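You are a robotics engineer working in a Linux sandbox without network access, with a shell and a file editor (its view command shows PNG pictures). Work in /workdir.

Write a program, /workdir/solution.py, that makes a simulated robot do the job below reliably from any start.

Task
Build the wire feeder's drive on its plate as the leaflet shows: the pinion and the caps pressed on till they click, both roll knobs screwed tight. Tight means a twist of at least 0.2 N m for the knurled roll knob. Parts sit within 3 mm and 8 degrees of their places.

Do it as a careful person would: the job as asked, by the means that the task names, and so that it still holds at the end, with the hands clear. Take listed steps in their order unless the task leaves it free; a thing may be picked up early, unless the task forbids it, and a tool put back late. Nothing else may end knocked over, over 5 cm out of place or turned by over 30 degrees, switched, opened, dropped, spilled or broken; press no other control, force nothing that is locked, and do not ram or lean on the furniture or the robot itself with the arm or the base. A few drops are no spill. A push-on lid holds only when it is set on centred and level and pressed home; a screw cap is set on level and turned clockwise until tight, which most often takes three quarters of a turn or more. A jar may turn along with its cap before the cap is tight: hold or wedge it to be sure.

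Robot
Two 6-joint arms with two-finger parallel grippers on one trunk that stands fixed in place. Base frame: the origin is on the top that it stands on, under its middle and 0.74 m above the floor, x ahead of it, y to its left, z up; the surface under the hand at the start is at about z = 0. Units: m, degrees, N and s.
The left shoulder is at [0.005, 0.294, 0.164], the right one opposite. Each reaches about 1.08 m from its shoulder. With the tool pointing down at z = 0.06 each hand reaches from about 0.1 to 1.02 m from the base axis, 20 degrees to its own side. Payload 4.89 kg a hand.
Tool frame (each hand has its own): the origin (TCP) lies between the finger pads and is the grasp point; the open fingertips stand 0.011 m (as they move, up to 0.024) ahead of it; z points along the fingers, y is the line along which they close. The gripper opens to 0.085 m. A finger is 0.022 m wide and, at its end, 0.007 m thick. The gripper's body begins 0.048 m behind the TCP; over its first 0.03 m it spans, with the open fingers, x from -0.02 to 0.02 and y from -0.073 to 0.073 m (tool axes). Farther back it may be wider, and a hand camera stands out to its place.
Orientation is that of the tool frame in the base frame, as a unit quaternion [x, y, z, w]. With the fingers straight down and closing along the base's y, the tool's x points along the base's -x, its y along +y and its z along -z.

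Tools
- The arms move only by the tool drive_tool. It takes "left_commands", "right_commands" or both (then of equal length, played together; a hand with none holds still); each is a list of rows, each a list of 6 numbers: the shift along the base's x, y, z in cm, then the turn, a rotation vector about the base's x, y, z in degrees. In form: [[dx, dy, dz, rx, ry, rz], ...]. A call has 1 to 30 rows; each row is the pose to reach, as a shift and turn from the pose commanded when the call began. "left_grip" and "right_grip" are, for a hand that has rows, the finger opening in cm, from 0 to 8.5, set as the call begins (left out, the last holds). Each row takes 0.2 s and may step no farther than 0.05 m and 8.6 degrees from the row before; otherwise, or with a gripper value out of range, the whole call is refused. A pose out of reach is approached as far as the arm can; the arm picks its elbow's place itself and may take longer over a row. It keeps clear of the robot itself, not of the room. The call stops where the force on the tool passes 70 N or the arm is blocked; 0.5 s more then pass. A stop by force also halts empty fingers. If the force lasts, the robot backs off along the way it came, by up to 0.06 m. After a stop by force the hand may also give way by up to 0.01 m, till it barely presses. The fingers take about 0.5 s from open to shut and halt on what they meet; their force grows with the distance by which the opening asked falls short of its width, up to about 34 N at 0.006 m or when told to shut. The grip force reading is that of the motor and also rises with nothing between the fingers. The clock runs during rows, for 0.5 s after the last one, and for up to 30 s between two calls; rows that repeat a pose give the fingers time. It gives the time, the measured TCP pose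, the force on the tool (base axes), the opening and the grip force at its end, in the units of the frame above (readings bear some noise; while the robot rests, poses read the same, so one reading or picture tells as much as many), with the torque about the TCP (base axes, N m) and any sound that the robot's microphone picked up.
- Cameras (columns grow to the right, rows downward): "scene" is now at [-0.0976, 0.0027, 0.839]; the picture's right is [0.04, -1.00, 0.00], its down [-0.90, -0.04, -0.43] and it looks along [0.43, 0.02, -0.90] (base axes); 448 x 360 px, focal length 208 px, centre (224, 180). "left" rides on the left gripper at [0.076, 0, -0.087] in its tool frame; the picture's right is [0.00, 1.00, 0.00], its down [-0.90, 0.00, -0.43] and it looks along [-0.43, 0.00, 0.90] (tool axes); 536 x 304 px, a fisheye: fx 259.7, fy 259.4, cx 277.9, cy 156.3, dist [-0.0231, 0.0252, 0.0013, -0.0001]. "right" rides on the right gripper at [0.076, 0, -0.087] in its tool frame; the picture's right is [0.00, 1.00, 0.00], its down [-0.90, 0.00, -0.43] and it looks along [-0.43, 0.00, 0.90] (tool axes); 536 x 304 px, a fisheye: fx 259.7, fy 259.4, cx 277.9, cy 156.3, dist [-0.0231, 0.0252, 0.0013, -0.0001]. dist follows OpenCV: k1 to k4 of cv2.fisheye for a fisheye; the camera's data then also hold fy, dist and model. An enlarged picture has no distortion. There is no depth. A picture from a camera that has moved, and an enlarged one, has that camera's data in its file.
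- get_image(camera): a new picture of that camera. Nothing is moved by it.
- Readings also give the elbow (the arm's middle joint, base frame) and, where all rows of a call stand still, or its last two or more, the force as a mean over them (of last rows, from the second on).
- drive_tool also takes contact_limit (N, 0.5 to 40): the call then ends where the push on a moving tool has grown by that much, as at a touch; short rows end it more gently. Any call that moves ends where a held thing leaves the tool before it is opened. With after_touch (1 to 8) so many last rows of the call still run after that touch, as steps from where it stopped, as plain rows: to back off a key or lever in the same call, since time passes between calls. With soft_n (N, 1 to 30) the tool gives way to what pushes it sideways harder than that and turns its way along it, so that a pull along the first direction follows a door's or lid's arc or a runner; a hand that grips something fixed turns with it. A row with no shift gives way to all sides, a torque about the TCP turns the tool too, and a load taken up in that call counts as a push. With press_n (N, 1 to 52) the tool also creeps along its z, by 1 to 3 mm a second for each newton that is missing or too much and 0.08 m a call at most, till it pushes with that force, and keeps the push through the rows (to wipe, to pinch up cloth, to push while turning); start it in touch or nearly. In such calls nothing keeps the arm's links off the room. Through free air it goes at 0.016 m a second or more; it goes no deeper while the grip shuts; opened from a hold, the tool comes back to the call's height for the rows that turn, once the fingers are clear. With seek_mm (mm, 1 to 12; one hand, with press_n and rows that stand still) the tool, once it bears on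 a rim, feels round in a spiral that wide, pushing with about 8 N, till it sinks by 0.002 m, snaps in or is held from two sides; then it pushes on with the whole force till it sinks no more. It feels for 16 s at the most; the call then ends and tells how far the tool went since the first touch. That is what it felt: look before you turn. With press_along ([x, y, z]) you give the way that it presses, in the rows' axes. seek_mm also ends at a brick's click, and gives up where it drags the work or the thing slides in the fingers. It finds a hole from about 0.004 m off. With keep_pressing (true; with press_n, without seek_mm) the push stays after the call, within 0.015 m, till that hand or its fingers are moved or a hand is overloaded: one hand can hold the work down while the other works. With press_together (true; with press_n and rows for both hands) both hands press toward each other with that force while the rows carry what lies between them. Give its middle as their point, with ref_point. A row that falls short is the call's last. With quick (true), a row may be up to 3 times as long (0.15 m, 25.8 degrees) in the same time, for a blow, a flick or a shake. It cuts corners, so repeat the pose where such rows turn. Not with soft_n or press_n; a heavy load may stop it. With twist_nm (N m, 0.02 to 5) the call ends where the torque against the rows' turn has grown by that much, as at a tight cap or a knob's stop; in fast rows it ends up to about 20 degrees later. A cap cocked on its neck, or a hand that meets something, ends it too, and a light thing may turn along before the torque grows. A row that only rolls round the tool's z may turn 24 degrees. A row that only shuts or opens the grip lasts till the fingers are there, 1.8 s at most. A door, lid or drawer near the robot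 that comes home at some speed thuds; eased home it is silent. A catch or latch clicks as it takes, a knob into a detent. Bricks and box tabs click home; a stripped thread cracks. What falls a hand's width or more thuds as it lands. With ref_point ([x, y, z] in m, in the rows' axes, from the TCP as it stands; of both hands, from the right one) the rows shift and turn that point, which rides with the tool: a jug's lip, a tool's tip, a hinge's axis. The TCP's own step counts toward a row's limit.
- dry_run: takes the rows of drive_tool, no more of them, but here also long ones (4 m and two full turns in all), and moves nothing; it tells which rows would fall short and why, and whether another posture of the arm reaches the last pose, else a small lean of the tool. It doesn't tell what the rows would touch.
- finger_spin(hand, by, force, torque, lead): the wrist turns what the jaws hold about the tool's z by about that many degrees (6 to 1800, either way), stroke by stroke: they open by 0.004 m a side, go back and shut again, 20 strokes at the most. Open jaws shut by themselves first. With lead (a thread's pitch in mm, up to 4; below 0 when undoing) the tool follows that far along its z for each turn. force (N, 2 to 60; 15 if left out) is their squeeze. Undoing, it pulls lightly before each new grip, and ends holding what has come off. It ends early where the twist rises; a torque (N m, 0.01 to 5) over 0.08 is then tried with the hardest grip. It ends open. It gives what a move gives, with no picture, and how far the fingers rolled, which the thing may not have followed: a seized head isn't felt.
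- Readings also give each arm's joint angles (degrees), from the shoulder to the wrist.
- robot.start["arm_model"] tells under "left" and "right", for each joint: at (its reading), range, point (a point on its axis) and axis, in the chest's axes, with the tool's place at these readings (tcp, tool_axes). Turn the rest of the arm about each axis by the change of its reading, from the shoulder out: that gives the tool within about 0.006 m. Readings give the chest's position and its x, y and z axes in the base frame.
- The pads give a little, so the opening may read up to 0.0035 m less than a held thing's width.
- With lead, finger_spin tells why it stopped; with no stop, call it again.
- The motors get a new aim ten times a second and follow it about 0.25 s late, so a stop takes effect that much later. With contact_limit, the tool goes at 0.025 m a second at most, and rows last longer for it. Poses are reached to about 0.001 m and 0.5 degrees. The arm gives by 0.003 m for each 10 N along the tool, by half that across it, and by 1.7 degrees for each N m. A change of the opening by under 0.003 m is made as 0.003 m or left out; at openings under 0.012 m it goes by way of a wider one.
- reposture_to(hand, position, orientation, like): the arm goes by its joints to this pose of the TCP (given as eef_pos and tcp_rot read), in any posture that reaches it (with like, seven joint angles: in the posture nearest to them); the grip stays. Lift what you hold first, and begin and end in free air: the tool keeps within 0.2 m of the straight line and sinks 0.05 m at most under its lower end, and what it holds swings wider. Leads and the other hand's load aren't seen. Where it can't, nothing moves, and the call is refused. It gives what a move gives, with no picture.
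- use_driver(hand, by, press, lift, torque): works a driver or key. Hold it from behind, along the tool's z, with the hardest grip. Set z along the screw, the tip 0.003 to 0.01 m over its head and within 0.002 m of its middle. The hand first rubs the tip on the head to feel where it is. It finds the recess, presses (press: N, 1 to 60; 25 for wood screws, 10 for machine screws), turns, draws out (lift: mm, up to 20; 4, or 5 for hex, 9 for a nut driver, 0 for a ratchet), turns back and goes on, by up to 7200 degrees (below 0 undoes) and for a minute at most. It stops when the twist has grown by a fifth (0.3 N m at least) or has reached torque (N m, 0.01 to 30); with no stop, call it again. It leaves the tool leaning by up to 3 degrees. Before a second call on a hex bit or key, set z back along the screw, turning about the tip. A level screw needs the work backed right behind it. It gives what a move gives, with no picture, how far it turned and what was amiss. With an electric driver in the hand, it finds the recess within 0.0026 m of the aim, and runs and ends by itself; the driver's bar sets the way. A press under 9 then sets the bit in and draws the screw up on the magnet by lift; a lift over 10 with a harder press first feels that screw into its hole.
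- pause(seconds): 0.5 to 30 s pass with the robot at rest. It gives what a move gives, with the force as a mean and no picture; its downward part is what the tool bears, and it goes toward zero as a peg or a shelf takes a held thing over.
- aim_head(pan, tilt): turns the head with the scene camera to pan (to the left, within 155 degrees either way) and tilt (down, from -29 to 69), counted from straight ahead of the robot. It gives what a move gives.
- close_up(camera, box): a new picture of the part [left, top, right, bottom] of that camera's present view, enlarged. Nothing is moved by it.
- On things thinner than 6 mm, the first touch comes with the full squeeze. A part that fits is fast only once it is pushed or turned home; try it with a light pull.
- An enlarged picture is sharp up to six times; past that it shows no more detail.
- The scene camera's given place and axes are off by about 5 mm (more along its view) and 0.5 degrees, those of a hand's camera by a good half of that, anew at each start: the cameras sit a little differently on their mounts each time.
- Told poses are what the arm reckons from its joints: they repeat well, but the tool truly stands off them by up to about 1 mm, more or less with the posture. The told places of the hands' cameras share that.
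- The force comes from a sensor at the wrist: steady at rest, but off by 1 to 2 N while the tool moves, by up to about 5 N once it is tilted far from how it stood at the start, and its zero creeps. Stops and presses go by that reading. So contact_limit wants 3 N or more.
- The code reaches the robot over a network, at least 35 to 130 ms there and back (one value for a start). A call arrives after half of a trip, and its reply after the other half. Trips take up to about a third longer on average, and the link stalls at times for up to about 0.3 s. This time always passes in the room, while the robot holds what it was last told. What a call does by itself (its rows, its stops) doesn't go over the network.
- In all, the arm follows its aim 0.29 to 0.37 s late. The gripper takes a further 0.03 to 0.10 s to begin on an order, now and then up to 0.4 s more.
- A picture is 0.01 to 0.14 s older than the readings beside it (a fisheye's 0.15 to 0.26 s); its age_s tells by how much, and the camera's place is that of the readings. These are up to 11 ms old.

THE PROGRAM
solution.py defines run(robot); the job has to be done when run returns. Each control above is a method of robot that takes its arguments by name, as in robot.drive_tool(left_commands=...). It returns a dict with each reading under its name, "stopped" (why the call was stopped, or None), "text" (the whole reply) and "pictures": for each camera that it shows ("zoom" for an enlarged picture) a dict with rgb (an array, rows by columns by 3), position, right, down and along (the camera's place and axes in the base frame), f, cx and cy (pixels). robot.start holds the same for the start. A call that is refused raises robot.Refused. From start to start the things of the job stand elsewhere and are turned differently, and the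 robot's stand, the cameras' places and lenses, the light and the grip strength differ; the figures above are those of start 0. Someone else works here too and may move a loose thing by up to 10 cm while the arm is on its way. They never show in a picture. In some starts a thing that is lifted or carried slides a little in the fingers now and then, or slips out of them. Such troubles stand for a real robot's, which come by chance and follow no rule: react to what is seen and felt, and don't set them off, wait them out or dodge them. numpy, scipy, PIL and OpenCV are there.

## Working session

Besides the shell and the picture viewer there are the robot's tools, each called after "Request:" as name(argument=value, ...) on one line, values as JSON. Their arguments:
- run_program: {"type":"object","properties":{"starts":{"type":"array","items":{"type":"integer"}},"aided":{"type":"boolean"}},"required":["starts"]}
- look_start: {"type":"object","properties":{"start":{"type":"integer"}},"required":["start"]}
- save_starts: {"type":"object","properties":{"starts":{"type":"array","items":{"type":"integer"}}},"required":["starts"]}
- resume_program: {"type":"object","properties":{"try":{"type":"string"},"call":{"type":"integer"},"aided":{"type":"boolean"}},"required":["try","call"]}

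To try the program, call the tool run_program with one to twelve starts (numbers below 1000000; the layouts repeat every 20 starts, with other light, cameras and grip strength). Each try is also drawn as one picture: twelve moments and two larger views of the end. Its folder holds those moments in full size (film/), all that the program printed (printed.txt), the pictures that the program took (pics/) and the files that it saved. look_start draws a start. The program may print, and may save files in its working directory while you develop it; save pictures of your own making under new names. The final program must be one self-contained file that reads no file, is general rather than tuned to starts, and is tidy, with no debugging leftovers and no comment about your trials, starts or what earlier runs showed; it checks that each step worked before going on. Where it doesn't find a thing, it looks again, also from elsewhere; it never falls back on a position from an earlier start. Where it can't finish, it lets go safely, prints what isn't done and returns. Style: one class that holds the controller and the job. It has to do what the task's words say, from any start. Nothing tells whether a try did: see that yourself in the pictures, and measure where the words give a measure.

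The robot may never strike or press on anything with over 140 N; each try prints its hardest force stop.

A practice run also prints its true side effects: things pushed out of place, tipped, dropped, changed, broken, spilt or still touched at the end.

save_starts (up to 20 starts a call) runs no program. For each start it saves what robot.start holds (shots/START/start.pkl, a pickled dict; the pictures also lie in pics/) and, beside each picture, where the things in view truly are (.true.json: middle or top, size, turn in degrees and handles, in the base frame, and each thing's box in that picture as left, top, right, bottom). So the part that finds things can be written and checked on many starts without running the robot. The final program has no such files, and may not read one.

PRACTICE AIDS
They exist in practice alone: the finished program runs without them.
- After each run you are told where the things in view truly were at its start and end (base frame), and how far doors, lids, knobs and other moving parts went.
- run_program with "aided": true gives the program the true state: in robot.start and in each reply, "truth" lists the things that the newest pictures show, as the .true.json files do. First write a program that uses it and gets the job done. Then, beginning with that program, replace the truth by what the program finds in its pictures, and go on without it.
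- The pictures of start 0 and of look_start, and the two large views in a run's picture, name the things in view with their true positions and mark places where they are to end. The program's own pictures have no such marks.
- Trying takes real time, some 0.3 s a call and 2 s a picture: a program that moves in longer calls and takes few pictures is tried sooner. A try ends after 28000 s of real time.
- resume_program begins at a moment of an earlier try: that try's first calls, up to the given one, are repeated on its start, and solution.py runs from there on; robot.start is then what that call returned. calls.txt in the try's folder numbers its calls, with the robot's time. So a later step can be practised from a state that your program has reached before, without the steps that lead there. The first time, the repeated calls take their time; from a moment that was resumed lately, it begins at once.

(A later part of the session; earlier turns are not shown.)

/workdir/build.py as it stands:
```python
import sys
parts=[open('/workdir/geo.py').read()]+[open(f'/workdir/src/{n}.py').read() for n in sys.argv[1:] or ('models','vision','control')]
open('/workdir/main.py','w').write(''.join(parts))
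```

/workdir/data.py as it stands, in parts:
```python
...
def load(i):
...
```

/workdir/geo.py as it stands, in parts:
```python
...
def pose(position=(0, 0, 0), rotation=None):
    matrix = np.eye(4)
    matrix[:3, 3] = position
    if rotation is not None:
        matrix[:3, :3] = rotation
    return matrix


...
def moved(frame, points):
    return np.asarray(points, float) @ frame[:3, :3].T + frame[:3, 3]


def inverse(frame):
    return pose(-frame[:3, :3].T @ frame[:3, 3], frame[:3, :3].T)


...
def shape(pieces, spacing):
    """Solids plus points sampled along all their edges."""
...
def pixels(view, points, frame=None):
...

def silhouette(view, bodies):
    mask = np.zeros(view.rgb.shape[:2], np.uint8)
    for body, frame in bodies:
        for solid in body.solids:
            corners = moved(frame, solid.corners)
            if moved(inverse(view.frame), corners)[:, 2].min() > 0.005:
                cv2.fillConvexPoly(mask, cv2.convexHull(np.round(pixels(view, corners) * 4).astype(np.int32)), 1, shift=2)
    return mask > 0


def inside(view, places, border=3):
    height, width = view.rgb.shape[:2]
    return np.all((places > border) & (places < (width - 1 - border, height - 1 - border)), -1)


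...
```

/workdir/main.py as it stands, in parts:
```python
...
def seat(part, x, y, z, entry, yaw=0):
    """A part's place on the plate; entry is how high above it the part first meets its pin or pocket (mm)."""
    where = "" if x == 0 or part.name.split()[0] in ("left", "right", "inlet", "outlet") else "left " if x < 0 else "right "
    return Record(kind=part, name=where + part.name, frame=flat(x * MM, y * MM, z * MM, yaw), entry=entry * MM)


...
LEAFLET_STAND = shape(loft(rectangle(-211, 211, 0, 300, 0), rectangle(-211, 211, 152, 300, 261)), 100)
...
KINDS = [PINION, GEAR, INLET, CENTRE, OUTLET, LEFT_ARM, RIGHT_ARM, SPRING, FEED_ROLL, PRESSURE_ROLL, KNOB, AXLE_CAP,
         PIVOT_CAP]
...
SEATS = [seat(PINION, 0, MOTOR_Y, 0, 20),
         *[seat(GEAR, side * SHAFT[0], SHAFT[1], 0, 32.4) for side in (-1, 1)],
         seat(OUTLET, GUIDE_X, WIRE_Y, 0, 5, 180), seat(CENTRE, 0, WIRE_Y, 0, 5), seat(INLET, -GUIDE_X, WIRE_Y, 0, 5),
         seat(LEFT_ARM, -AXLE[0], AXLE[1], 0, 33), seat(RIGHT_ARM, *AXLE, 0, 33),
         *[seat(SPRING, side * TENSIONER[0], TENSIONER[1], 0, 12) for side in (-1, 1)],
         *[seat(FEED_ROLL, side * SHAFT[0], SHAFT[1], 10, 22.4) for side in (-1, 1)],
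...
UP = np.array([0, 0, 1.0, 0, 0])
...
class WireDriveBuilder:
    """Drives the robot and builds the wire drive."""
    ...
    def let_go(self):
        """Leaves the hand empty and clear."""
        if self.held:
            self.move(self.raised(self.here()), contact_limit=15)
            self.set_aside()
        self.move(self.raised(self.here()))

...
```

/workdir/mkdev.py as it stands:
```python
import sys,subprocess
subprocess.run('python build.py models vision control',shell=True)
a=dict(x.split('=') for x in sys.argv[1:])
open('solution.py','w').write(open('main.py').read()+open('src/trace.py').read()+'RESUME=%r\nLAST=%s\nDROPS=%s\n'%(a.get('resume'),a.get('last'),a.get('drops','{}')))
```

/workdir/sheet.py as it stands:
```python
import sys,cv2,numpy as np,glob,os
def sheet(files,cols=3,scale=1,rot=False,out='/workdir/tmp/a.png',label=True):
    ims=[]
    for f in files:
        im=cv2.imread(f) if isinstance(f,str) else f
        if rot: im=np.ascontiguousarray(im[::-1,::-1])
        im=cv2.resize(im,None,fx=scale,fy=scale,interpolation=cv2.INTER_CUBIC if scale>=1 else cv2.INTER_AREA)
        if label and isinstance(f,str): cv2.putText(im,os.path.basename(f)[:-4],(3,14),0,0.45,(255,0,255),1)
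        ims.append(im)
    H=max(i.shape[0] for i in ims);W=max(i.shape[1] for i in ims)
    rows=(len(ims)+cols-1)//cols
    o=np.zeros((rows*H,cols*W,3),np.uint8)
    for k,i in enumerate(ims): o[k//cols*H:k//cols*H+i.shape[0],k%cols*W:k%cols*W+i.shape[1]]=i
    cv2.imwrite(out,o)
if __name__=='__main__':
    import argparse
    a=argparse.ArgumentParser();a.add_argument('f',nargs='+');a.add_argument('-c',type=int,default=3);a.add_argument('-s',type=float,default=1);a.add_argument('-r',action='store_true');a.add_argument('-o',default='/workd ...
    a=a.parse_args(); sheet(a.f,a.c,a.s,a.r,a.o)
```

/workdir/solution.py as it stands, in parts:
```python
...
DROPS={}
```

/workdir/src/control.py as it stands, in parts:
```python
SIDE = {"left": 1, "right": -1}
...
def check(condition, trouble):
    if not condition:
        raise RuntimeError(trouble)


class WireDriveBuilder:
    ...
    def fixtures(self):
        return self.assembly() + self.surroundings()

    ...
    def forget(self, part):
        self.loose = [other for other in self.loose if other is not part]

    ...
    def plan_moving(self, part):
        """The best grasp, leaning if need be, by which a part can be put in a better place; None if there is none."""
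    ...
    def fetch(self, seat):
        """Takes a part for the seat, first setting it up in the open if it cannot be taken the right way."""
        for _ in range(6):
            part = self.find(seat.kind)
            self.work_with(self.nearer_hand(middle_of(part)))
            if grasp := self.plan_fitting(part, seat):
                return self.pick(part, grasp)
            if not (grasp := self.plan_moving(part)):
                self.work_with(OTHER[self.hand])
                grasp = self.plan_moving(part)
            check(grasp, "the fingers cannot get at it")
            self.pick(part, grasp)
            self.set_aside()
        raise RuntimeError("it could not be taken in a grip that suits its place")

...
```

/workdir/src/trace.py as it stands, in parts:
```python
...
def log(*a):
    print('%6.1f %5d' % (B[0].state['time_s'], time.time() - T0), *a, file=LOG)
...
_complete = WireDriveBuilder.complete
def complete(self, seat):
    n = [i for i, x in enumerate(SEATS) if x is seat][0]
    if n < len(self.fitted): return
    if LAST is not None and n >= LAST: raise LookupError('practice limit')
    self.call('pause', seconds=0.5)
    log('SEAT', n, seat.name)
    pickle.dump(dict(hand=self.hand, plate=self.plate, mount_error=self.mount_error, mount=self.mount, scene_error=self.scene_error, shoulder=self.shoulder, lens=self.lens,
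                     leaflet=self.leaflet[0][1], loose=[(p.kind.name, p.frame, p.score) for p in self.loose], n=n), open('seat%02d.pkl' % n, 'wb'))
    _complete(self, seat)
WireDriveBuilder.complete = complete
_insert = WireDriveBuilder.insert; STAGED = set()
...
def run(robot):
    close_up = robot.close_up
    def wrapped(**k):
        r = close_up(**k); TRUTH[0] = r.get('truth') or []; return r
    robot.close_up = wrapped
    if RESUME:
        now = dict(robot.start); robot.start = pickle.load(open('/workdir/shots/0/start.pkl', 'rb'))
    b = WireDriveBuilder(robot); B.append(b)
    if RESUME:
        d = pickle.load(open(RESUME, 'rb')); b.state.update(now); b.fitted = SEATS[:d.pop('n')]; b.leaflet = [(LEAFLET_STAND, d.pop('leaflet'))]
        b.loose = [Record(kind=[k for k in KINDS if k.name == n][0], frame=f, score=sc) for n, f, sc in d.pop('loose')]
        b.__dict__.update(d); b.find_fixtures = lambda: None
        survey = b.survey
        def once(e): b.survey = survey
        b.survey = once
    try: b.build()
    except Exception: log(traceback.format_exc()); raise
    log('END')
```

```bash
cd /workdir && sed -e 's/np.float64//g' runs/018_start3/log.txt | cut -c1-260
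```

```text
  22.5    19   calibrate ('left', [318.7, 0.5, 65.6], (-90.04), [-0.7, 0.1, 6.3])
  43.3    37   calibrate ('right', [318.0, -0.4, 66.4], (-89.84), [1.2, -1.6, 4.0])
  47.6    41   find_fixtures ('leaflet', [490.1, -43.8, 0.5], (-87.8)) cpu 3.1
  47.6    43   observe ('o1', 5, 'guesses', [], 'ODD', [('axle cap', [321.0, -336.1, 7.0], 'tilt', 0.0, 'score', 0.77, 'truth', ([-34.0, 687.1, -0.0], 0, None))])
  47.6    44   observe ('o2', 9, 'guesses', [])
  47.6    46   observe ('o3', 11, 'guesses', [])
  47.6    48   observe ('o4', 12, 'guesses', [])
  47.6    50   observe ('o5', 13, 'guesses', [], 'ODD', [('axle cap', [320.5, -336.1, 7.0], 'tilt', 0.0, 'score', 0.76, 'truth', ([-33.5, 687.1, -0.0], 0, None))])
  47.6    51   observe ('o6', 14, 'guesses', [])
  47.6    52   observe ('o7', 14, 'guesses', [], 'ODD', [('axle cap', [321.1, -336.0, 7.0], 'tilt', 0.0, 'score', 0.77, 'truth', ([-34.1, 687.0, -0.0], 0, None))])
  47.6    54   observe ('o8', 15, 'guesses', [])
  57.4    59   observe ('o9', 17, 'guesses', [], 'ODD', [('roll knob', [246.7, -284.3, 8.9], 'tilt', 0.0, 'score', 0.84, 'truth', ([98.3, 598.3, 0.1], 0, None)), ('axle cap', [318.4, -336.7, 7.0], 'tilt', 0.0, 'score', 0.81, 'truth', ([-31.4, 687.7, -0.0], 0, 
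  57.4    59   look_at ('right', [200.0, -320.0, 0.0], [232.6, -295.9, 176.0, 35.5, -27.7], True)
  64.2    68   observe ('o10', 19, 'guesses', [])
  64.2    68   look_at ('left', [200.0, 320.0, 0.0], [232.4, 297.1, 177.9, -35.5, -27.9], True)
  69.5    74   observe ('o11', 19, 'guesses', [])
  69.5    74   look_at ('left', [420.0, -40.0, 0.0], [444.2, -70.6, 177.0, -52.2, -28.1], True)
  73.9    79   observe ('o12', 19, 'guesses', [], 'ODD', [('outlet guide', [164.2, -170.3, 12.9], 'tilt', 0.0, 'score', 0.63, 'truth', ([2.8, -16.7, 0.1], 0, (-175.0)))])
  73.9    79   look_at ('left', [220.0, 0.0, 0.0], [216.7, 11.0, 181.9, -68.9, -12.1], True)
  78.3    85   observe ('o13', 21, 'guesses', [], 'ODD', [('inlet guide', [514.0, 140.6, 12.9], 'tilt', 0.0, 'score', 0.47, 'truth', ([-370.0, 71.4, 0.1], 0, (-87.0)))])
  78.3    85   look_at ('left', [400.0, 120.0, 0.0], [425.1, 161.1, 174.8, -121.4, -0.1], True)
  78.3    85   survey (21, []) cpu 8.7
  80.4    86 SEAT 0 motor pinion
  84.0    90   observe ('o14', 21, 'guesses', [])
  84.0    90   look_at ('left', [198.9, 122.6, 10.8], [177.6, 167.0, 175.3, -64.8, -0.1], True)
  84.0    90   find ('motor pinion', [199.1, 122.8, 10.8], 'tilt', 0.0, 'score', 0.72, 'truth', ([-0.1, 0.2, 0.2], 0, None))
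  84.0    93   plan_fitting ([199.1, 122.8, 35.8, -40.0, 0.0], (2.2), 0.022)
  88.9    96     locate pick o15 q 0.89 shift [-0.4, 0.7, -0.1] yaw 0.2 tilt 0.0 truth ([0.3, -0.5, 0.2], 0, None)
  94.0    99   feel_down (-1.5, 0.0316)
  96.7   103   pick 0.0216
 102.1   110     locate aim o16 q 0.79 shift [0.2, 0.1, -0.4] yaw -0.3 tilt 0.6 truth ([-0.8, -0.8, 0.5], 0, None)
 102.1   110   aim ([268.5, -0.4, 101.2, -46.4, -0.4], 6.9)
 108.1   116   feel_down (1.5, 0.0216)
 110.4   119   call ('drive_tool', 30, '', 'snap', None, [268.5, -0.3, 100.0], [-6.3, 6.4, 27.7], 0.0216)
 115.9   124     locate seated o17 q 0.93 shift [-0.0, 0.0, 0.6] yaw 8.4 tilt 0.3 truth ([-0.4, -0.3, -0.1], 0, None)
 115.9   124   seated True
 117.0   125 SEAT 1 left roll gear
 119.8   129   observe ('o18', 20, 'guesses', [], 'ODD', [('inlet guide', [514.0, 140.6, 12.9], 'tilt', 0.0, 'score', 0.47, 'truth', ([-370.0, 71.4, 0.1], 0, (-87.0)))])
 119.8   129   look_at ('left', [341.1, 121.9, 5.0], [332.9, 129.9, 181.4, -46.7, -12.0], True)
 119.8   129   find ('roll gear', [339.9, 124.5, 5.0], 'tilt', 0.0, 'score', 0.51, 'truth', ([0.1, -2.5, -0.0], 0, None))
 119.8   129   plan_fitting none
 119.8   137   plan_moving ([339.9, 130.5, 25.3, -90.0, 0.0], (-1.2), 0.039, 0.01) cpu 4.4
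 129.0   140     locate pick o19 q 0.83 shift [0.6, -2.1, -0.1] yaw -1.0 tilt 0.0 truth ([-0.5, -0.5, 0.1], 0, None)
 133.5   143   feel_down (-1.9, 0.0491)
 136.6   145   pick 0.0392
 136.6   145   spare_place ([255.4, 199.6, 24.5, -20.0, 0.0], 0.2)
 145.1   153   feel_down (5.0, 0.0392)
 147.8   154   set_aside [255.6, 199.7, 69.4, -19.8, 0.1]
 151.0   158   observe ('o20', 20, 'guesses', [])
 151.0   158   look_at ('left', [260.7, 197.1, 5.1], [253.2, 205.6, 181.6, -48.1, -11.9], True)
 151.0   158   find ('roll gear', [260.7, 198.4, 5.0], 'tilt', 0.0, 'score', 0.77, 'truth', ([1.3, -1.4, -0.0], 0, None))
 151.0   160   plan_fitting ([260.7, 198.4, 25.3, -20.0, 0.0], (4.0), 0.039)
 156.2   163     locate pick o21 q 0.86 shift [0.8, -0.6, -0.1] yaw 8.9 tilt 0.0 truth ([0.5, -0.8, 0.1], 0, None)
 160.7   165   feel_down (-0.8, 0.0491)
 163.5   168   pick 0.0392
 169.1   174     locate aim o22 q 0.94 shift [0.0, -0.0, -0.8] yaw 0.2 tilt 0.1 truth ([0.1, 0.2, 1.6], 0, None)
 169.1   174   aim ([290.0, 37.9, 91.8, -90.9, -0.0], 3.4)
 176.0   181   feel_down (-0.4, 0.0392)
 180.4   185     locate seated o23 q 0.86 shift [-0.1, -0.1, 0.6] yaw 0.1 tilt 0.3 truth ([-0.4, -1.1, -0.1], 0, None)
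 180.4   185   seated True
 181.6   185 SEAT 2 right roll gear
 188.8   192   observe ('o24', 19, 'guesses', [], 'ODD', [('roll knob', [247.1, -283.7, 8.9], 'tilt', 0.0, 'score', 0.83, 'truth', ([97.9, 597.7, 0.1], 0, None)), ('axle cap', [318.8, -335.4, 7.0], 'tilt', 0.0, 'score', 0.79, 'truth', ([-31.8, 686.4, -0.0], 0,
 188.8   192   look_at ('right', [324.3, -207.7, 5.0], [316.3, -213.6, 180.9, 38.6, -12.1], True)
 188.8   192   find ('roll gear', [321.2, -207.6, 5.0], 'tilt', 0.0, 'score', 0.87, 'truth', ([1.8, 0.6, -0.0], 0, None))
 188.8   194   plan_fitting ([321.2, -207.6, 25.3, 20.0, 0.0], (4.0), 0.039)
 193.9   197     locate pick o25 q 0.83 shift [1.9, -0.1, -0.1] yaw 6.1 tilt 0.0 truth ([-0.1, 0.7, 0.1], 0, None)
 198.6   200   feel_down (-1.2, 0.0491)
 201.4   203   pick 0.0392
 207.0   209     locate aim o26 q 0.80 shift [0.3, 0.0, 0.1] yaw 0.1 tilt 0.3 truth ([-0.4, -0.3, -0.1], 0, None)
 207.0   209   aim ([289.9, -38.0, 91.6, 90.4, 0.1], 2.8)
 214.1   215   feel_down (-0.4, 0.0392)
 218.6   219     locate seated o27 q 0.52 shift [-0.0, 0.0, 0.2] yaw 0.4 tilt 0.1 truth ([0.6, 0.1, -0.5], 0, None)
 218.6   219   seated True
 219.8   220 SEAT 3 outlet guide
 222.9   223   observe ('o28', 18, 'guesses', [], 'ODD', [('roll knob', [247.0, -283.3, 8.9], 'tilt', 0.0, 'score', 0.72, 'truth', ([98.0, 597.3, 0.1], 0, None))])
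 222.9   223   look_at ('right', [166.8, -187.4, 12.9], [161.9, -195.7, 180.9, 65.5, -11.9], True)
 222.9   223   find ('outlet guide', [166.1, -186.7, 12.9], 'tilt', 0.0, 'score', 0.69, 'truth', ([0.9, -0.3, 0.1], 0, (1.0)))
 222.9   223   plan_fitting ([164.1, -179.4, 36.5, -75.0, 0.0], (2.9), 0.016)
 230.4   229     locate pick o29 q 0.89 shift [-0.0, -0.6, 0.0] yaw 0.9 tilt 0.0 truth ([0.8, 0.3, 0.1], 0, (0.1))
 234.9   232   feel_down (-0.8, 0.026)
 237.7   234   pick 0.016
 247.2   244     locate aim o30 q 0.82 shift [-1.4, 0.1, -1.1] yaw 0.0 tilt 0.6 truth ([0.6, -0.7, 0.6], 1, (-0.2))
 247.2   245   aim ([310.2, -79.5, 104.0, 90.1, -0.4], 8.0)
 252.2   248   feel_down (-1.0, 0.016)
 256.2   252     locate seated o31 q 0.93 shift [-0.1, -0.1, -0.8] yaw 0.2 tilt 0.4 truth ([0.5, -0.0, 0.6], 0, (-0.3))
 256.2   252   seated True
 257.4   253 SEAT 4 centre guide
 259.9   256   observe ('o32', 17, 'guesses', [])
 259.9   256   look_at ('right', [205.6, -107.3, 13.4], [201.2, -116.4, 181.3, 65.2, -11.9], True)
 259.9   256   find ('centre guide', [205.6, -107.1, 13.4], 'tilt', 0.0, 'score', 0.71, 'truth', ([0.4, -0.9, 0.6], 0, (-180.0)))
 259.9   257   plan_fitting ([205.6, -107.1, 36.9, 4.0, 0.0], (1.6), 0.028)
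 264.3   261     locate pick o33 q 0.79 shift [0.9, -0.5, -0.0] yaw 1.5 tilt 0.0 truth ([-0.6, -0.4, 0.7], 0, (178.5))
 268.8   263   feel_down (-1.7, 0.0379)
 271.5   266   pick 0.028
 277.2   273     locate aim o34 q 0.69 shift [-0.0, -0.7, 0.0] yaw -0.0 tilt 0.5 truth ([0.4, 0.4, -0.7], 0, (179.0))
 277.2   273   aim ([309.7, 0.3, 102.4, 0.2, 0.2], 2.4)
 282.4   278   feel_down (0.2, 0.028)
 286.2   282     locate seated o35 q 0.83 shift [-0.0, 0.1, -1.8] yaw 0.1 tilt 0.2 truth ([0.6, 0.2, 2.1], 0, (179.8))
 286.2   282   seated True
 287.5   282 SEAT 5 inlet guide
 295.2   289   observe ('o36', 16, 'guesses', [], 'ODD', [('inlet guide', [514.0, 140.6, 12.9], 'tilt', 0.0, 'score', 0.47, 'truth', ([-370.0, 71.4, 0.1], 0, (-87.0)))])
 295.2   289   look_at ('left', [514.0, 140.6, 12.9], [504.3, 146.4, 181.0, -31.7, -12.1], True)
 295.2   289   find ('inlet guide', [514.0, 140.6, 12.9], 'tilt', 0.0, 'score', 0.47, 'truth', ([-370.0, 71.4, 0.1], 0, (-87.0)))
 295.2   289   plan_fitting none
 295.2   299   plan_moving none cpu 10.4
 309.7   318   plan_moving none cpu 11.6
 322.3   324   let_go 
 322.3   324   recover 
 326.5   329   observe ('o37', 15, 'guesses', [])
 326.5   329   look_at ('left', [514.0, 140.6, 12.9], [595.9, 231.9, 134.6, 48.1, -57.8], True)
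 335.9   337   observe ('o38', 15, 'guesses', [])
 335.9   337   look_at ('left', [514.0, 140.6, 12.9], [468.2, 26.1, 133.3, -111.5, -57.9], True)
 342.0   342   observe ('o39', 15, 'guesses', [])
 342.0   342   look_at ('left', [144.9, 212.4, 12.9], [141.7, 222.9, 181.1, -68.0, -11.9], True)
 342.0   342   find ('inlet guide', [144.6, 212.7, 12.9], 'tilt', 0.0, 'score', 0.71, 'truth', ([-0.6, -0.7, 0.1], 0, (-1.0))) cpu 3.1
 342.0   342   plan_fitting none
 342.0   343   plan_moving ([144.6, 216.0, 30.9, -90.0, -15.0], (0.9), 0.016, 0.01)
 345.6   346     locate pick o40 q 0.78 shift [-0.1, 0.7, -0.0] yaw -1.2 tilt 0.0 truth ([-0.3, -1.3, 0.1], 0, (0.2))
 350.1   349   feel_down (-1.5, 0.0265)
 352.8   351   pick 0.016
 352.8   351   spare_place ([150.7, 137.1, 30.5, -40.0, -15.0], 0.0)
 360.3   358   feel_down (4.9, 0.016)
 363.0   360   set_aside [150.7, 137.5, 75.2, -40.1, -15.0]
 366.2   365   observe ('o41', 15, 'guesses', [])
 366.2   365   look_at ('left', [152.7, 134.7, 12.9], [149.2, 145.3, 181.2, -72.1, -12.2], True)
 366.2   365   find ('inlet guide', [154.0, 134.1, 12.9], 'tilt', 0.0, 'score', 0.73, 'truth', ([-1.0, -0.1, 0.1], 0, (1.0)))
 366.2   365   plan_fitting ([148.2, 139.1, 36.5, -41.0, 0.0], (4.0), 0.016)
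 369.6   369     locate pick o42 q 0.74 shift [-0.3, 0.2, 0.0] yaw 0.6 tilt 0.0 truth ([-0.7, -0.4, 0.1], 0, (0.4))
 374.1   372   feel_down (-1.1, 0.026)
 376.9   375   pick 0.016
 382.8   382     locate aim o43 q 0.66 shift [-0.0, -0.0, -1.2] yaw -0.0 tilt 0.6 truth ([0.1, 0.6, 1.4], 1, (-0.2))
 382.8   382   aim ([310.2, 79.8, 103.2, -90.0, -0.4], 8.0)
 387.8   387   feel_down (-0.6, 0.016)
 392.7   391     locate seated o44 q 0.84 shift [-0.1, 0.1, -0.4] yaw -0.2 tilt 0.1 truth ([0.2, 0.2, 0.9], 0, (0.2))
 392.7   391   seated True
 396.5   394 END
```

```bash
cd /workdir && for s in 7 12 13; do echo == $s; sed -e 's/np.float64//g' runs/018_start$s/log.txt | grep -E "SEAT|!!|aim|seated|plan_moving|survey|call|leaflet|find " | cut -c1-200; done; rm -f tmp/a.png; python sheet.py runs/018_start3/o013_observe.jpg runs/018_start3/o036_observe.jpg runs/018_start3/o012_observe.jpg runs/018_start3/o018_observe.jpg -c 2 -s 0.8
```

```text
== 7
  48.7    43   find_fixtures ('leaflet', [521.5, -42.8, -0.6], (-81.2)) cpu 3.1
  65.7    69   survey (20, []) cpu 5.6
  67.2    70 SEAT 0 motor pinion
  74.9    79   find ('motor pinion', [203.5, 64.6, 10.8], 'tilt', 0.0, 'score', 0.74, 'truth', ([-0.5, 1.4, 0.2], 0, None))
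  93.2   100     locate aim o13 q 0.77 shift [-0.6, -0.6, 0.1] yaw -0.4 tilt 0.4 truth ([0.7, -0.0, 0.5], 0, None)
  93.2   100   aim ([268.0, -0.2, 100.3, -46.3, -0.2], 7.0)
 101.7   109   call ('drive_tool', 30, '', 'snap', None, [267.9, -0.1, 100.3], [-5.4, 7.3, 29.0], 0.0217)
 106.6   114     locate seated o14 q 0.94 shift [-0.0, 0.0, 0.5] yaw 8.8 tilt 0.4 truth ([0.4, 1.1, 0.3], 0, None)
 106.6   114   seated True
 107.8   115 SEAT 1 left roll gear
 110.9   119   find ('roll gear', [328.6, 138.2, 5.0], 'tilt', 0.0, 'score', 0.56, 'truth', ([0.4, -0.2, -0.0], 0, None))
 128.4   137     locate aim o17 q 0.92 shift [0.5, 0.0, -0.3] yaw 0.3 tilt 0.5 truth ([-0.3, -0.1, 0.4], 0, None)
 128.4   137   aim ([289.8, 37.0, 90.5, -89.1, 0.3], 2.6)
 139.6   147     locate seated o18 q 0.86 shift [0.2, -0.1, 0.2] yaw 0.1 tilt 0.2 truth ([-0.1, 1.6, 0.3], 0, None)
 139.6   147   seated True
 140.8   148 SEAT 2 right roll gear
 148.6   154   find ('roll gear', [307.7, -164.4, 5.0], 'tilt', 0.0, 'score', 0.91, 'truth', ([1.3, 0.4, -0.0], 0, None))
 165.7   171     locate aim o21 q 0.57 shift [-0.6, 0.0, 0.6] yaw -1.5 tilt 0.1 truth ([0.8, 0.6, -0.6], 0, None)
 165.7   171   aim ([289.7, -37.4, 90.4, 89.8, 0.1], 2.7)
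 173.8   180   call ('drive_tool', 10, '', None, None, [289.8, -38.1, 91.8], [-1.5, -5.9, 5.5], 0.0384)
 178.4   184     locate seated o22 q 0.61 shift [-0.0, 0.0, 0.6] yaw -0.5 tilt 0.1 truth ([1.1, -0.2, 0.1], 0, None)
 178.4   184   seated True
 179.7   185 SEAT 3 outlet guide
 183.1   189   find ('outlet guide', [176.0, -263.3, 12.9], 'tilt', 0.0, 'score', 0.75, 'truth', ([1.0, 0.3, 0.1], 0, (-1.0)))
 183.1   189   plan_moving ([179.0, -260.8, 29.5, 39.0, -15.0], (0.2), 0.037, 0.01)
 207.2   208   find ('outlet guide', [132.6, -128.7, 12.9], 'tilt', 0.0, 'score', 0.68, 'truth', ([1.4, -0.3, 0.1], 0, (1.0)))
 231.3   228     locate aim o27 q 0.69 shift [-1.6, -0.0, 0.1] yaw 0.0 tilt 0.3 truth ([1.8, 0.6, -0.1], 0, (-0.5))
 231.3   228   aim ([309.8, -79.4, 101.5, 90.3, 0.0], 6.8)
 238.7   235   call ('drive_tool', 10, '', None, None, [310.2, -79.6, 107.2], [0.2, -2.0, 7.5], 0.0161)
 241.1   238     locate aim o28 q 0.71 shift [0.3, -0.0, -0.2] yaw 0.0 tilt 0.5 truth ([0.9, 0.6, 0.3], 0, (-0.5))
 241.1   238   aim ([309.8, -79.7, 101.6, 90.3, 0.2], 6.8)
 252.0   248   call ('drive_tool', 10, 'stopped in row 8 (right hand): it sank and bears again, or is held from two sides; the commanded pose is now the measured one', None, None, [310.0, -80.6, 102.7
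 256.8   253     locate seated o29 q 0.96 shift [0.1, -0.1, -0.9] yaw -0.0 tilt 0.2 truth ([1.0, -0.3, 1.7], 0, (-0.3))
 256.8   253   seated True
 258.0   254 SEAT 4 centre guide
 261.0   258   find ('centre guide', [236.1, -163.7, 13.4], 'tilt', 0.0, 'score', 0.75, 'truth', ([0.9, -0.3, 0.6], 0, (179.0)))
 284.6   279     locate aim o32 q 0.81 shift [-1.5, 0.0, -0.1] yaw 0.0 tilt 0.3 truth ([0.8, 0.6, -0.1], 1, (-179.7))
 284.6   279   aim ([309.7, 0.7, 102.7, 90.4, -0.5], 3.6)
 292.1   286   call ('drive_tool', 10, '', None, None, [309.8, 0.1, 103.7], [-1.6, -2.6, 10.3], 0.0121)
 296.9   290     locate seated o33 q 0.98 shift [0.1, -0.1, 0.5] yaw 1.0 tilt 0.3 truth ([0.7, -0.1, 0.9], 0, (179.7))
 296.9   290   seated True
 298.1   290 SEAT 5 inlet guide
 306.3   297   find ('inlet guide', [180.2, 157.6, 12.9], 'tilt', 0.0, 'score', 0.76, 'truth', ([-0.2, 1.4, 0.1], 0, (-2.0)))
 322.8   311     locate aim o36 q 0.72 shift [0.2, -0.0, -1.5] yaw 0.0 tilt 0.2 truth ([-0.1, 1.5, 1.7], 0, (0.2))
 322.8   312   aim ([309.5, 78.3, 102.6, -90.0, 0.2], 7.9)
 332.4   320     locate seated o37 q 0.85 shift [-0.2, 0.1, 0.4] yaw -0.1 tilt 0.2 truth ([0.4, 0.9, 0.3], 0, (0.0))
 332.4   320   seated True
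== 12
  47.9    42   find_fixtures ('leaflet', [526.9, -92.7, -0.2], (-80.9)) cpu 3.2
  71.0    77   survey (20, []) cpu 8.9
  73.3    79 SEAT 0 motor pinion
  76.8    84   find ('motor pinion', [182.3, 103.2, 10.8], 'tilt', 0.0, 'score', 0.83, 'truth', ([0.7, -1.2, 0.2], 0, None))
  94.8   106     locate aim o14 q 0.70 shift [-0.4, -0.3, -0.8] yaw 0.0 tilt 0.2 truth ([0.9, -0.9, 1.3], 0, None)
  94.8   106   aim ([266.8, 0.3, 100.6, -47.0, 0.2], 7.5)
 103.0   115   call ('drive_tool', 30, '', 'snap', None, [266.7, 0.1, 99.8], [-5.3, 6.2, 30.4], 0.0215)
 107.7   120     locate seated o15 q 0.95 shift [-0.1, 0.1, 0.7] yaw -0.8 tilt 0.3 truth ([1.4, -0.4, 0.8], 0, None)
 107.7   120   seated True
 108.9   121 SEAT 1 left roll gear
 112.1   126   find ('roll gear', [418.9, 68.4, 5.0], 'tilt', 0.0, 'score', 0.77, 'truth', ([2.1, -0.4, -0.0], 0, None))
 131.0   144     locate aim o18 q 0.94 shift [-0.5, -0.0, -0.7] yaw -0.0 tilt 0.1 truth ([1.5, -1.8, 0.3], 0, None)
 131.0   144   aim ([289.2, 38.5, 90.4, -88.5, 0.5], 2.9)
 141.9   154     locate seated o19 q 0.91 shift [0.0, -0.1, 0.4] yaw 0.2 tilt 0.2 truth ([1.3, -0.2, 0.6], 0, None)
 141.9   154   seated True
 143.1   155 SEAT 2 right roll gear
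 150.6   161   find ('roll gear', [346.0, -159.2, 5.0], 'tilt', 0.0, 'score', 0.8, 'truth', ([0.0, 1.2, -0.0], 0, None))
 167.7   177     locate aim o22 q 0.71 shift [0.5, -0.0, -2.1] yaw -0.2 tilt 0.3 truth ([-0.2, 0.0, 2.9], 0, None)
 167.7   177   aim ([289.7, -39.1, 92.5, 88.5, -0.0], 3.3)
 175.6   185   call ('drive_tool', 10, '', None, None, [289.2, -38.5, 95.3], [-0.2, 3.3, 0.3], 0.0387)
 177.9   187   call ('drive_tool', 10, '', None, None, [289.2, -38.7, 90.6], [-1.2, 2.3, 8.6], 0.0387)
 182.5   191     locate seated o23 q 0.56 shift [0.1, -0.0, -0.9] yaw -0.3 tilt 0.2 truth ([-0.4, 1.0, 1.1], 0, None)
 182.5   191   seated True
 183.7   192 SEAT 3 outlet guide
 186.7   195   find ('outlet guide', [168.6, -138.2, 12.9], 'tilt', 0.0, 'score', 0.66, 'truth', ([0.4, 1.2, 0.1], 0, (2.0)))
 206.4   213     locate aim o26 q 0.74 shift [0.5, 0.0, 1.1] yaw -0.0 tilt 0.4 truth ([0.3, 0.2, -1.7], 0, (-0.3))
 206.4   213   aim ([309.3, -81.0, 101.2, -90.0, 0.2], 6.1)
 215.3   221     locate seated o27 q 0.81 shift [-0.1, 0.0, 0.3] yaw 0.2 tilt 0.1 truth ([0.2, 0.2, 0.2], 0, (-0.2))
 215.3   221   seated True
 216.4   221 SEAT 4 centre guide
 223.3   227   find ('centre guide', [234.3, -150.5, 13.4], 'tilt', 0.0, 'score', 0.73, 'truth', ([0.7, 0.5, 0.6], 0, (-179.0)))
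 240.6   243     locate aim o30 q 0.84 shift [0.6, 0.0, -1.1] yaw -0.0 tilt 0.4 truth ([-0.3, 1.7, 1.2], 1, (-179.8))
 240.6   243   aim ([309.5, -1.2, 104.4, 90.1, 0.3], 4.2)
 250.4   251     locate seated o31 q 0.98 shift [0.1, -0.1, 0.4] yaw -0.1 tilt 0.3 truth ([-0.4, 1.3, 0.4], 0, (-180.0))
 250.4   251   seated True
 251.6   252 SEAT 5 inlet guide
 259.2   259   find ('inlet guide', [217.5, 225.6, 12.9], 'tilt', 0.0, 'score', 0.66, 'truth', ([0.5, -0.6, 0.1], 0, (-1.0)))
 259.2   260   plan_moving ([218.3, 228.9, 30.9, -103.0, -15.0], (0.7), 0.016, 0.01)
 283.6   281   find ('inlet guide', [143.3, 89.9, 12.9], 'tilt', 0.0, 'score', 0.76, 'truth', ([0.7, -0.9, 0.1], 0, (0.0)))
 299.9   296     locate aim o36 q 0.70 shift [-0.6, -0.0, -1.5] yaw 0.0 tilt 0.2 truth ([1.5, -0.3, 1.9], 1, (-0.2))
 299.9   296   aim ([308.9, 78.8, 102.6, -89.8, -0.3], 8.0)
 309.1   304     locate seated o37 q 0.84 shift [0.2, 0.1, 0.5] yaw 0.6 tilt 0.4 truth ([1.1, -0.4, 0.8], 0, (0.1))
 309.1   304   seated True
== 13
  49.9    43   find_fixtures ('leaflet', [539.8, 85.8, 0.5], (-88.9)) cpu 3.2
  67.7    69   survey (20, []) cpu 5.5
  69.3    70 SEAT 0 motor pinion
  73.0    75   find ('motor pinion', [129.6, 88.2, 10.8], 'tilt', 0.0, 'score', 0.86, 'truth', ([0.4, -0.2, 0.2], 0, None))
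  92.3    98     locate aim o13 q 0.68 shift [-0.7, -0.7, 0.2] yaw 0.6 tilt 0.4 truth ([1.4, -0.3, 0.0], 0, None)
  92.3    98   aim ([267.6, 0.1, 101.7, -47.1, -0.0], 7.6)
 101.3   109   call ('drive_tool', 30, '', 'snap', None, [267.2, 0.4, 102.3], [-5.6, 6.8, 30.1], 0.0216)
 106.0   114     locate seated o14 q 0.92 shift [-0.1, 0.1, 0.7] yaw 1.0 tilt 0.6 truth ([0.8, -0.3, -0.5], 0, None)
 106.0   114   seated True
 107.3   115 SEAT 1 left roll gear
 110.1   118   find ('roll gear', [207.7, -48.8, 5.0], 'tilt', 0.0, 'score', 0.72, 'truth', ([0.3, -0.2, -0.0], 0, None))
 130.4   139     locate aim o17 q 0.90 shift [-1.0, -0.0, -0.7] yaw 0.2 tilt 0.6 truth ([0.9, -0.6, 1.0], 1, None)
 130.4   139   aim ([289.8, 38.3, 91.7, -88.5, 0.1], 3.4)
 142.1   149     locate seated o18 q 0.82 shift [0.3, 0.0, 0.4] yaw 0.5 tilt 0.2 truth ([0.1, -0.0, -0.4], 0, None)
 142.1   149   seated True
 143.4   149 SEAT 2 right roll gear
 147.0   154   find ('roll gear', [345.4, 178.6, 5.0], 'tilt', 0.0, 'score', 0.85, 'truth', ([0.6, -0.6, -0.0], 0, None))
 164.9   171     locate aim o21 q 0.91 shift [-1.0, -0.3, -0.6] yaw 0.1 tilt 0.3 truth ([0.9, -0.1, 0.9], 0, None)
 164.9   171   aim ([290.2, -38.4, 91.9, -76.5, -0.1], 3.5)
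 177.3   182     locate seated o22 q 0.88 shift [-0.0, -0.1, 0.3] yaw 0.1 tilt 0.3 truth ([0.8, 0.0, -0.2], 0, None)
 177.3   182   seated True
 178.7   183 SEAT 3 outlet guide
 186.6   190   find ('outlet guide', [272.1, -236.7, 12.9], 'tilt', 0.0, 'score', 0.69, 'truth', ([-1.1, 0.7, 0.1], 0, (2.0)))
 213.2   214     locate aim o25 q 0.84 shift [1.1, 0.0, -0.9] yaw 0.0 tilt 0.2 truth ([-1.5, 0.4, 1.4], 0, (-0.2))
 213.2   214   aim ([310.1, -80.3, 104.1, 90.1, -0.1], 8.0)
 222.9   222     locate seated o26 q 0.96 shift [0.1, -0.1, -1.9] yaw 0.6 tilt 0.2 truth ([-1.5, 0.6, 1.4], 0, (-0.6))
 222.9   222   seated True
 224.3   222 SEAT 4 centre guide
 227.6   226   find ('centre guide', [294.7, -176.8, 13.4], 'tilt', 0.0, 'score', 0.79, 'truth', ([-0.7, -0.2, 0.6], 0, (-179.0)))
 251.3   248     locate aim o29 q 0.87 shift [0.6, -0.0, -1.5] yaw -0.0 tilt 0.2 truth ([-1.7, 0.1, 1.5], 1, (-180.0))
 251.3   248   aim ([310.4, -1.2, 104.8, 90.1, -0.0], 3.7)
 261.8   258     locate seated o30 q 0.98 shift [-0.0, -0.1, -0.7] yaw -0.1 tilt 0.2 truth ([-1.6, 0.9, 1.0], 0, (180.0))
 261.8   258   seated True
 263.1   258 SEAT 5 inlet guide
 271.2   265   find ('inlet guide', [170.3, 210.5, 12.9], 'tilt', 0.0, 'score', 0.75, 'truth', ([0.7, 0.5, 0.1], 0, (0.0)))
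 271.2   266   plan_moving ([169.4, 213.7, 30.9, -73.0, -15.0], (1.0), 0.016, 0.01)
 295.8   286   find ('inlet guide', [151.9, 134.6, 12.9], 'tilt', 0.0, 'score', 0.7, 'truth', ([0.1, 0.4, 0.1], 0, (1.0)))
 313.4   301     locate aim o35 q 0.70 shift [-0.6, -0.0, 0.1] yaw 0.0 tilt 0.5 truth ([0.3, -0.7, 0.6], 0, (0.4))
 313.4   302   aim ([310.4, 79.3, 102.3, -89.8, -0.0], 7.1)
 318.8   306   call ('drive_tool', 10, '', None, None, [310.2, 80.6, 102.7], [-2.2, 2.6, 11.8], 0.0161)
 323.9   310     locate seated o36 q 0.86 shift [0.1, 0.1, 0.5] yaw 0.2 tilt 0.3 truth ([0.3, -0.4, -0.4], 0, (-0.4))
 323.9   310   seated True
```

View /workdir/tmp/a.png

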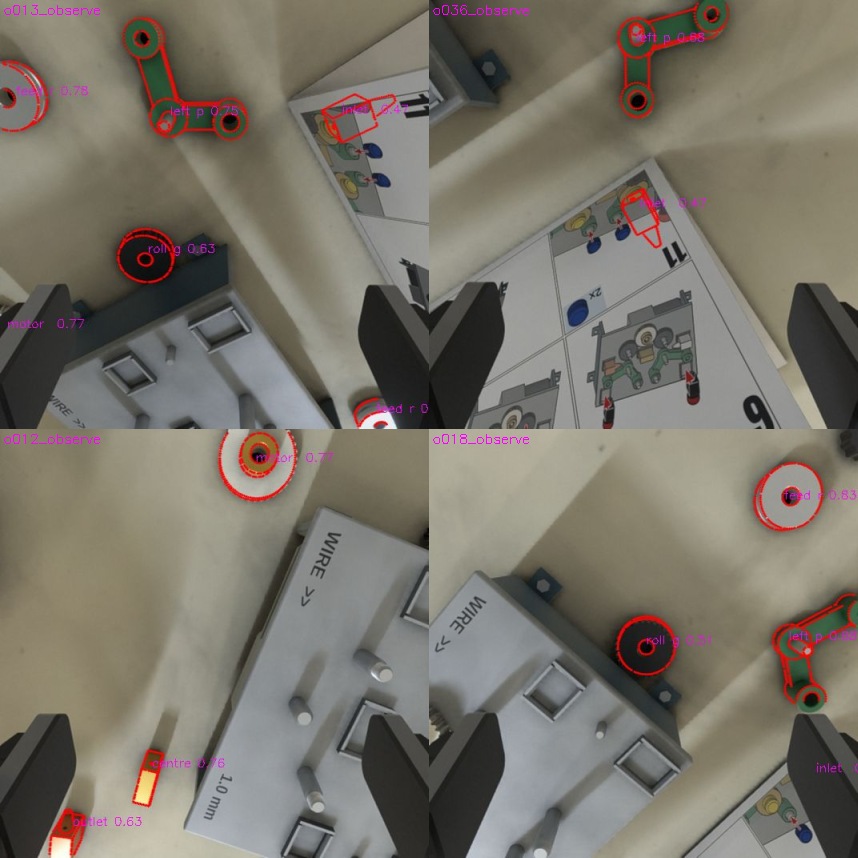

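```bash
cd /workdir && python - <<'EOF'
s=open('geo.py').read()
old=s[s.index("def silhouette(view, bodies):"):s.index("def inside(view")]
new='''def silhouette(view, bodies, near=0.02):
    mask = np.zeros(view.rgb.shape[:2], np.uint8)
    for body, frame in bodies:
        for solid in body.solids:
            corners = moved(inverse(view.frame) @ frame, solid.corners)
            ahead, behind = corners[corners[:, 2] > near], corners[corners[:, 2] <= near, None]
            cuts = behind + (ahead - behind) * (near - behind[..., 2:]) / (ahead - behind)[..., 2:]
            if len(ahead):
                places = pixels(view, np.vstack([ahead, cuts.reshape(-1, 3)]), pose())
                cv2.fillConvexPoly(mask, cv2.convexHull(np.round(places * 4).astype(np.int32)), 1, shift=2)
    return mask > 0


'''
open('geo.py','w').write(s.replace(old,new))
s=open('src/control.py').read()
s=s.replace('''                grasp = self.plan_moving(part)
            check(grasp, "the fingers cannot get at it")''','''                grasp = self.plan_moving(part)
            self.forget(part)
            check(grasp, "the fingers cannot get at it")''')
open('src/control.py','w').write(s)
EOF
cat >> lib.py <<'EOF'
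def kept(run,n):
    d=pickle.load(open(f'{run}/v{n:03d}.pkl','rb')); v=d['view']; v.rgb=cv2.imdecode(v.rgb,1); return v,d
class Fake(WireDriveBuilder):
    def __init__(self,d):
        self.hand=d['hand']; self.plate={h:d['plate'] for h in SIDE}; self.leaflet=[(LEAFLET_STAND,d['leaflet'])]
        self.fitted=SEATS[:d['fitted']]; self.loose=[]; self.unseen=np.zeros((0,3)); self.held=None; self.failed_grasps=[]
        self.astray=next((k for k in KINDS if k.name==d.get('astray')),None)
        self.shoulder={'left':np.array([0.06,0.42]),'right':np.array([0.06,-0.42])}
EOF
python build.py; python - <<'EOF'
from lib import *
ims=[]
for n in (13,36,12,18,9,1):
    v,d=kept('runs/018_start3',n); b=Fake(d); t=time.time()
    m=silhouette(v,b.fixtures()+v.robot); print(time.time()-t)
    im=v.rgb[...,::-1].copy(); im[m]=im[m]*0.6+np.array([100,0,0]); ims.append(im)
sheet(ims,3,0.7)
EOF
```

```text
0.002146005630493164
0.0024127960205078125
0.0022394657135009766
0.0023992061614990234
0.0019109249114990234
0.0017285346984863281
```

View /workdir/tmp/a.png

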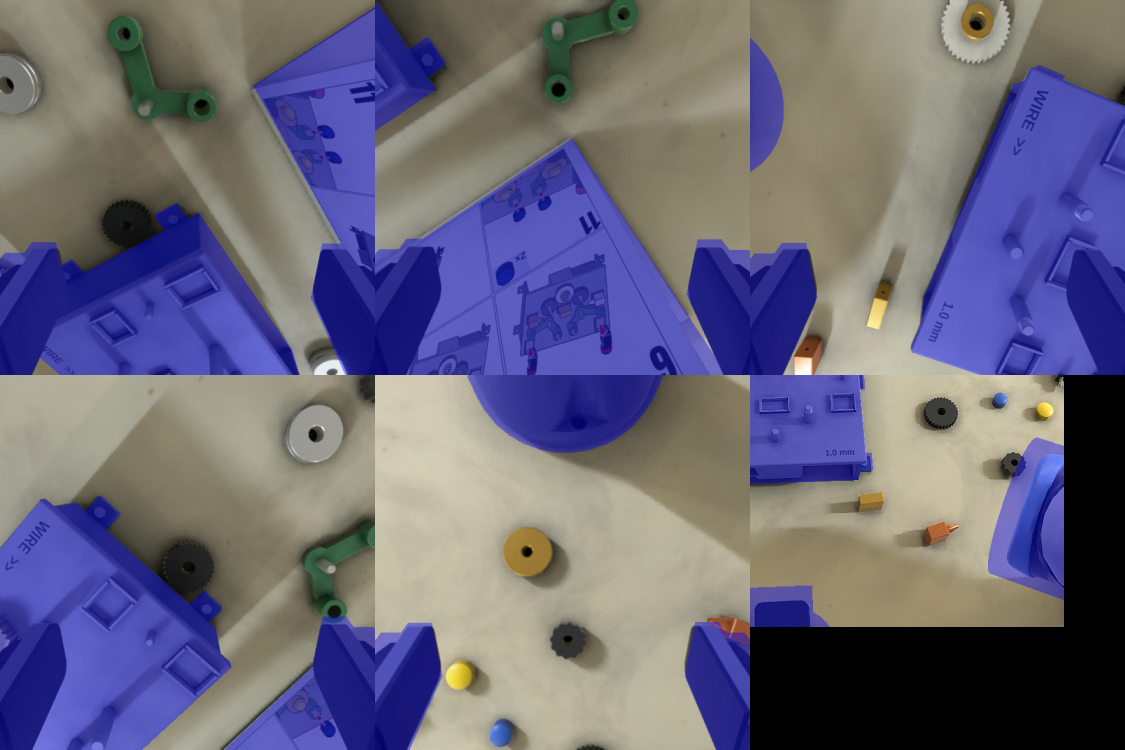

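```bash
cd /workdir && python - <<'EOF'
s=open('src/trace.py').read()
s=s.replace('''    _complete(self, seat)
WireDriveBuilder.complete''','''    try: _complete(self, seat)
    except LookupError as e:
        if not DROPS: raise
        log('GAVE UP', seat.name, e); print('gave up', seat.name); self.let_go(); self.fitted.append(seat)
WireDriveBuilder.complete''')
s=s.replace("    b = WireDriveBuilder(robot); B.append(b)","    if DROPS: globals()['ATTEMPTS'] = 5\n    b = WireDriveBuilder(robot); B.append(b)")
open('src/trace.py','w').write(s)
EOF
python mkdev.py last=6 "drops={n:(0.05,0.6) for n in range(20)}"
```

```text
(no output)
```

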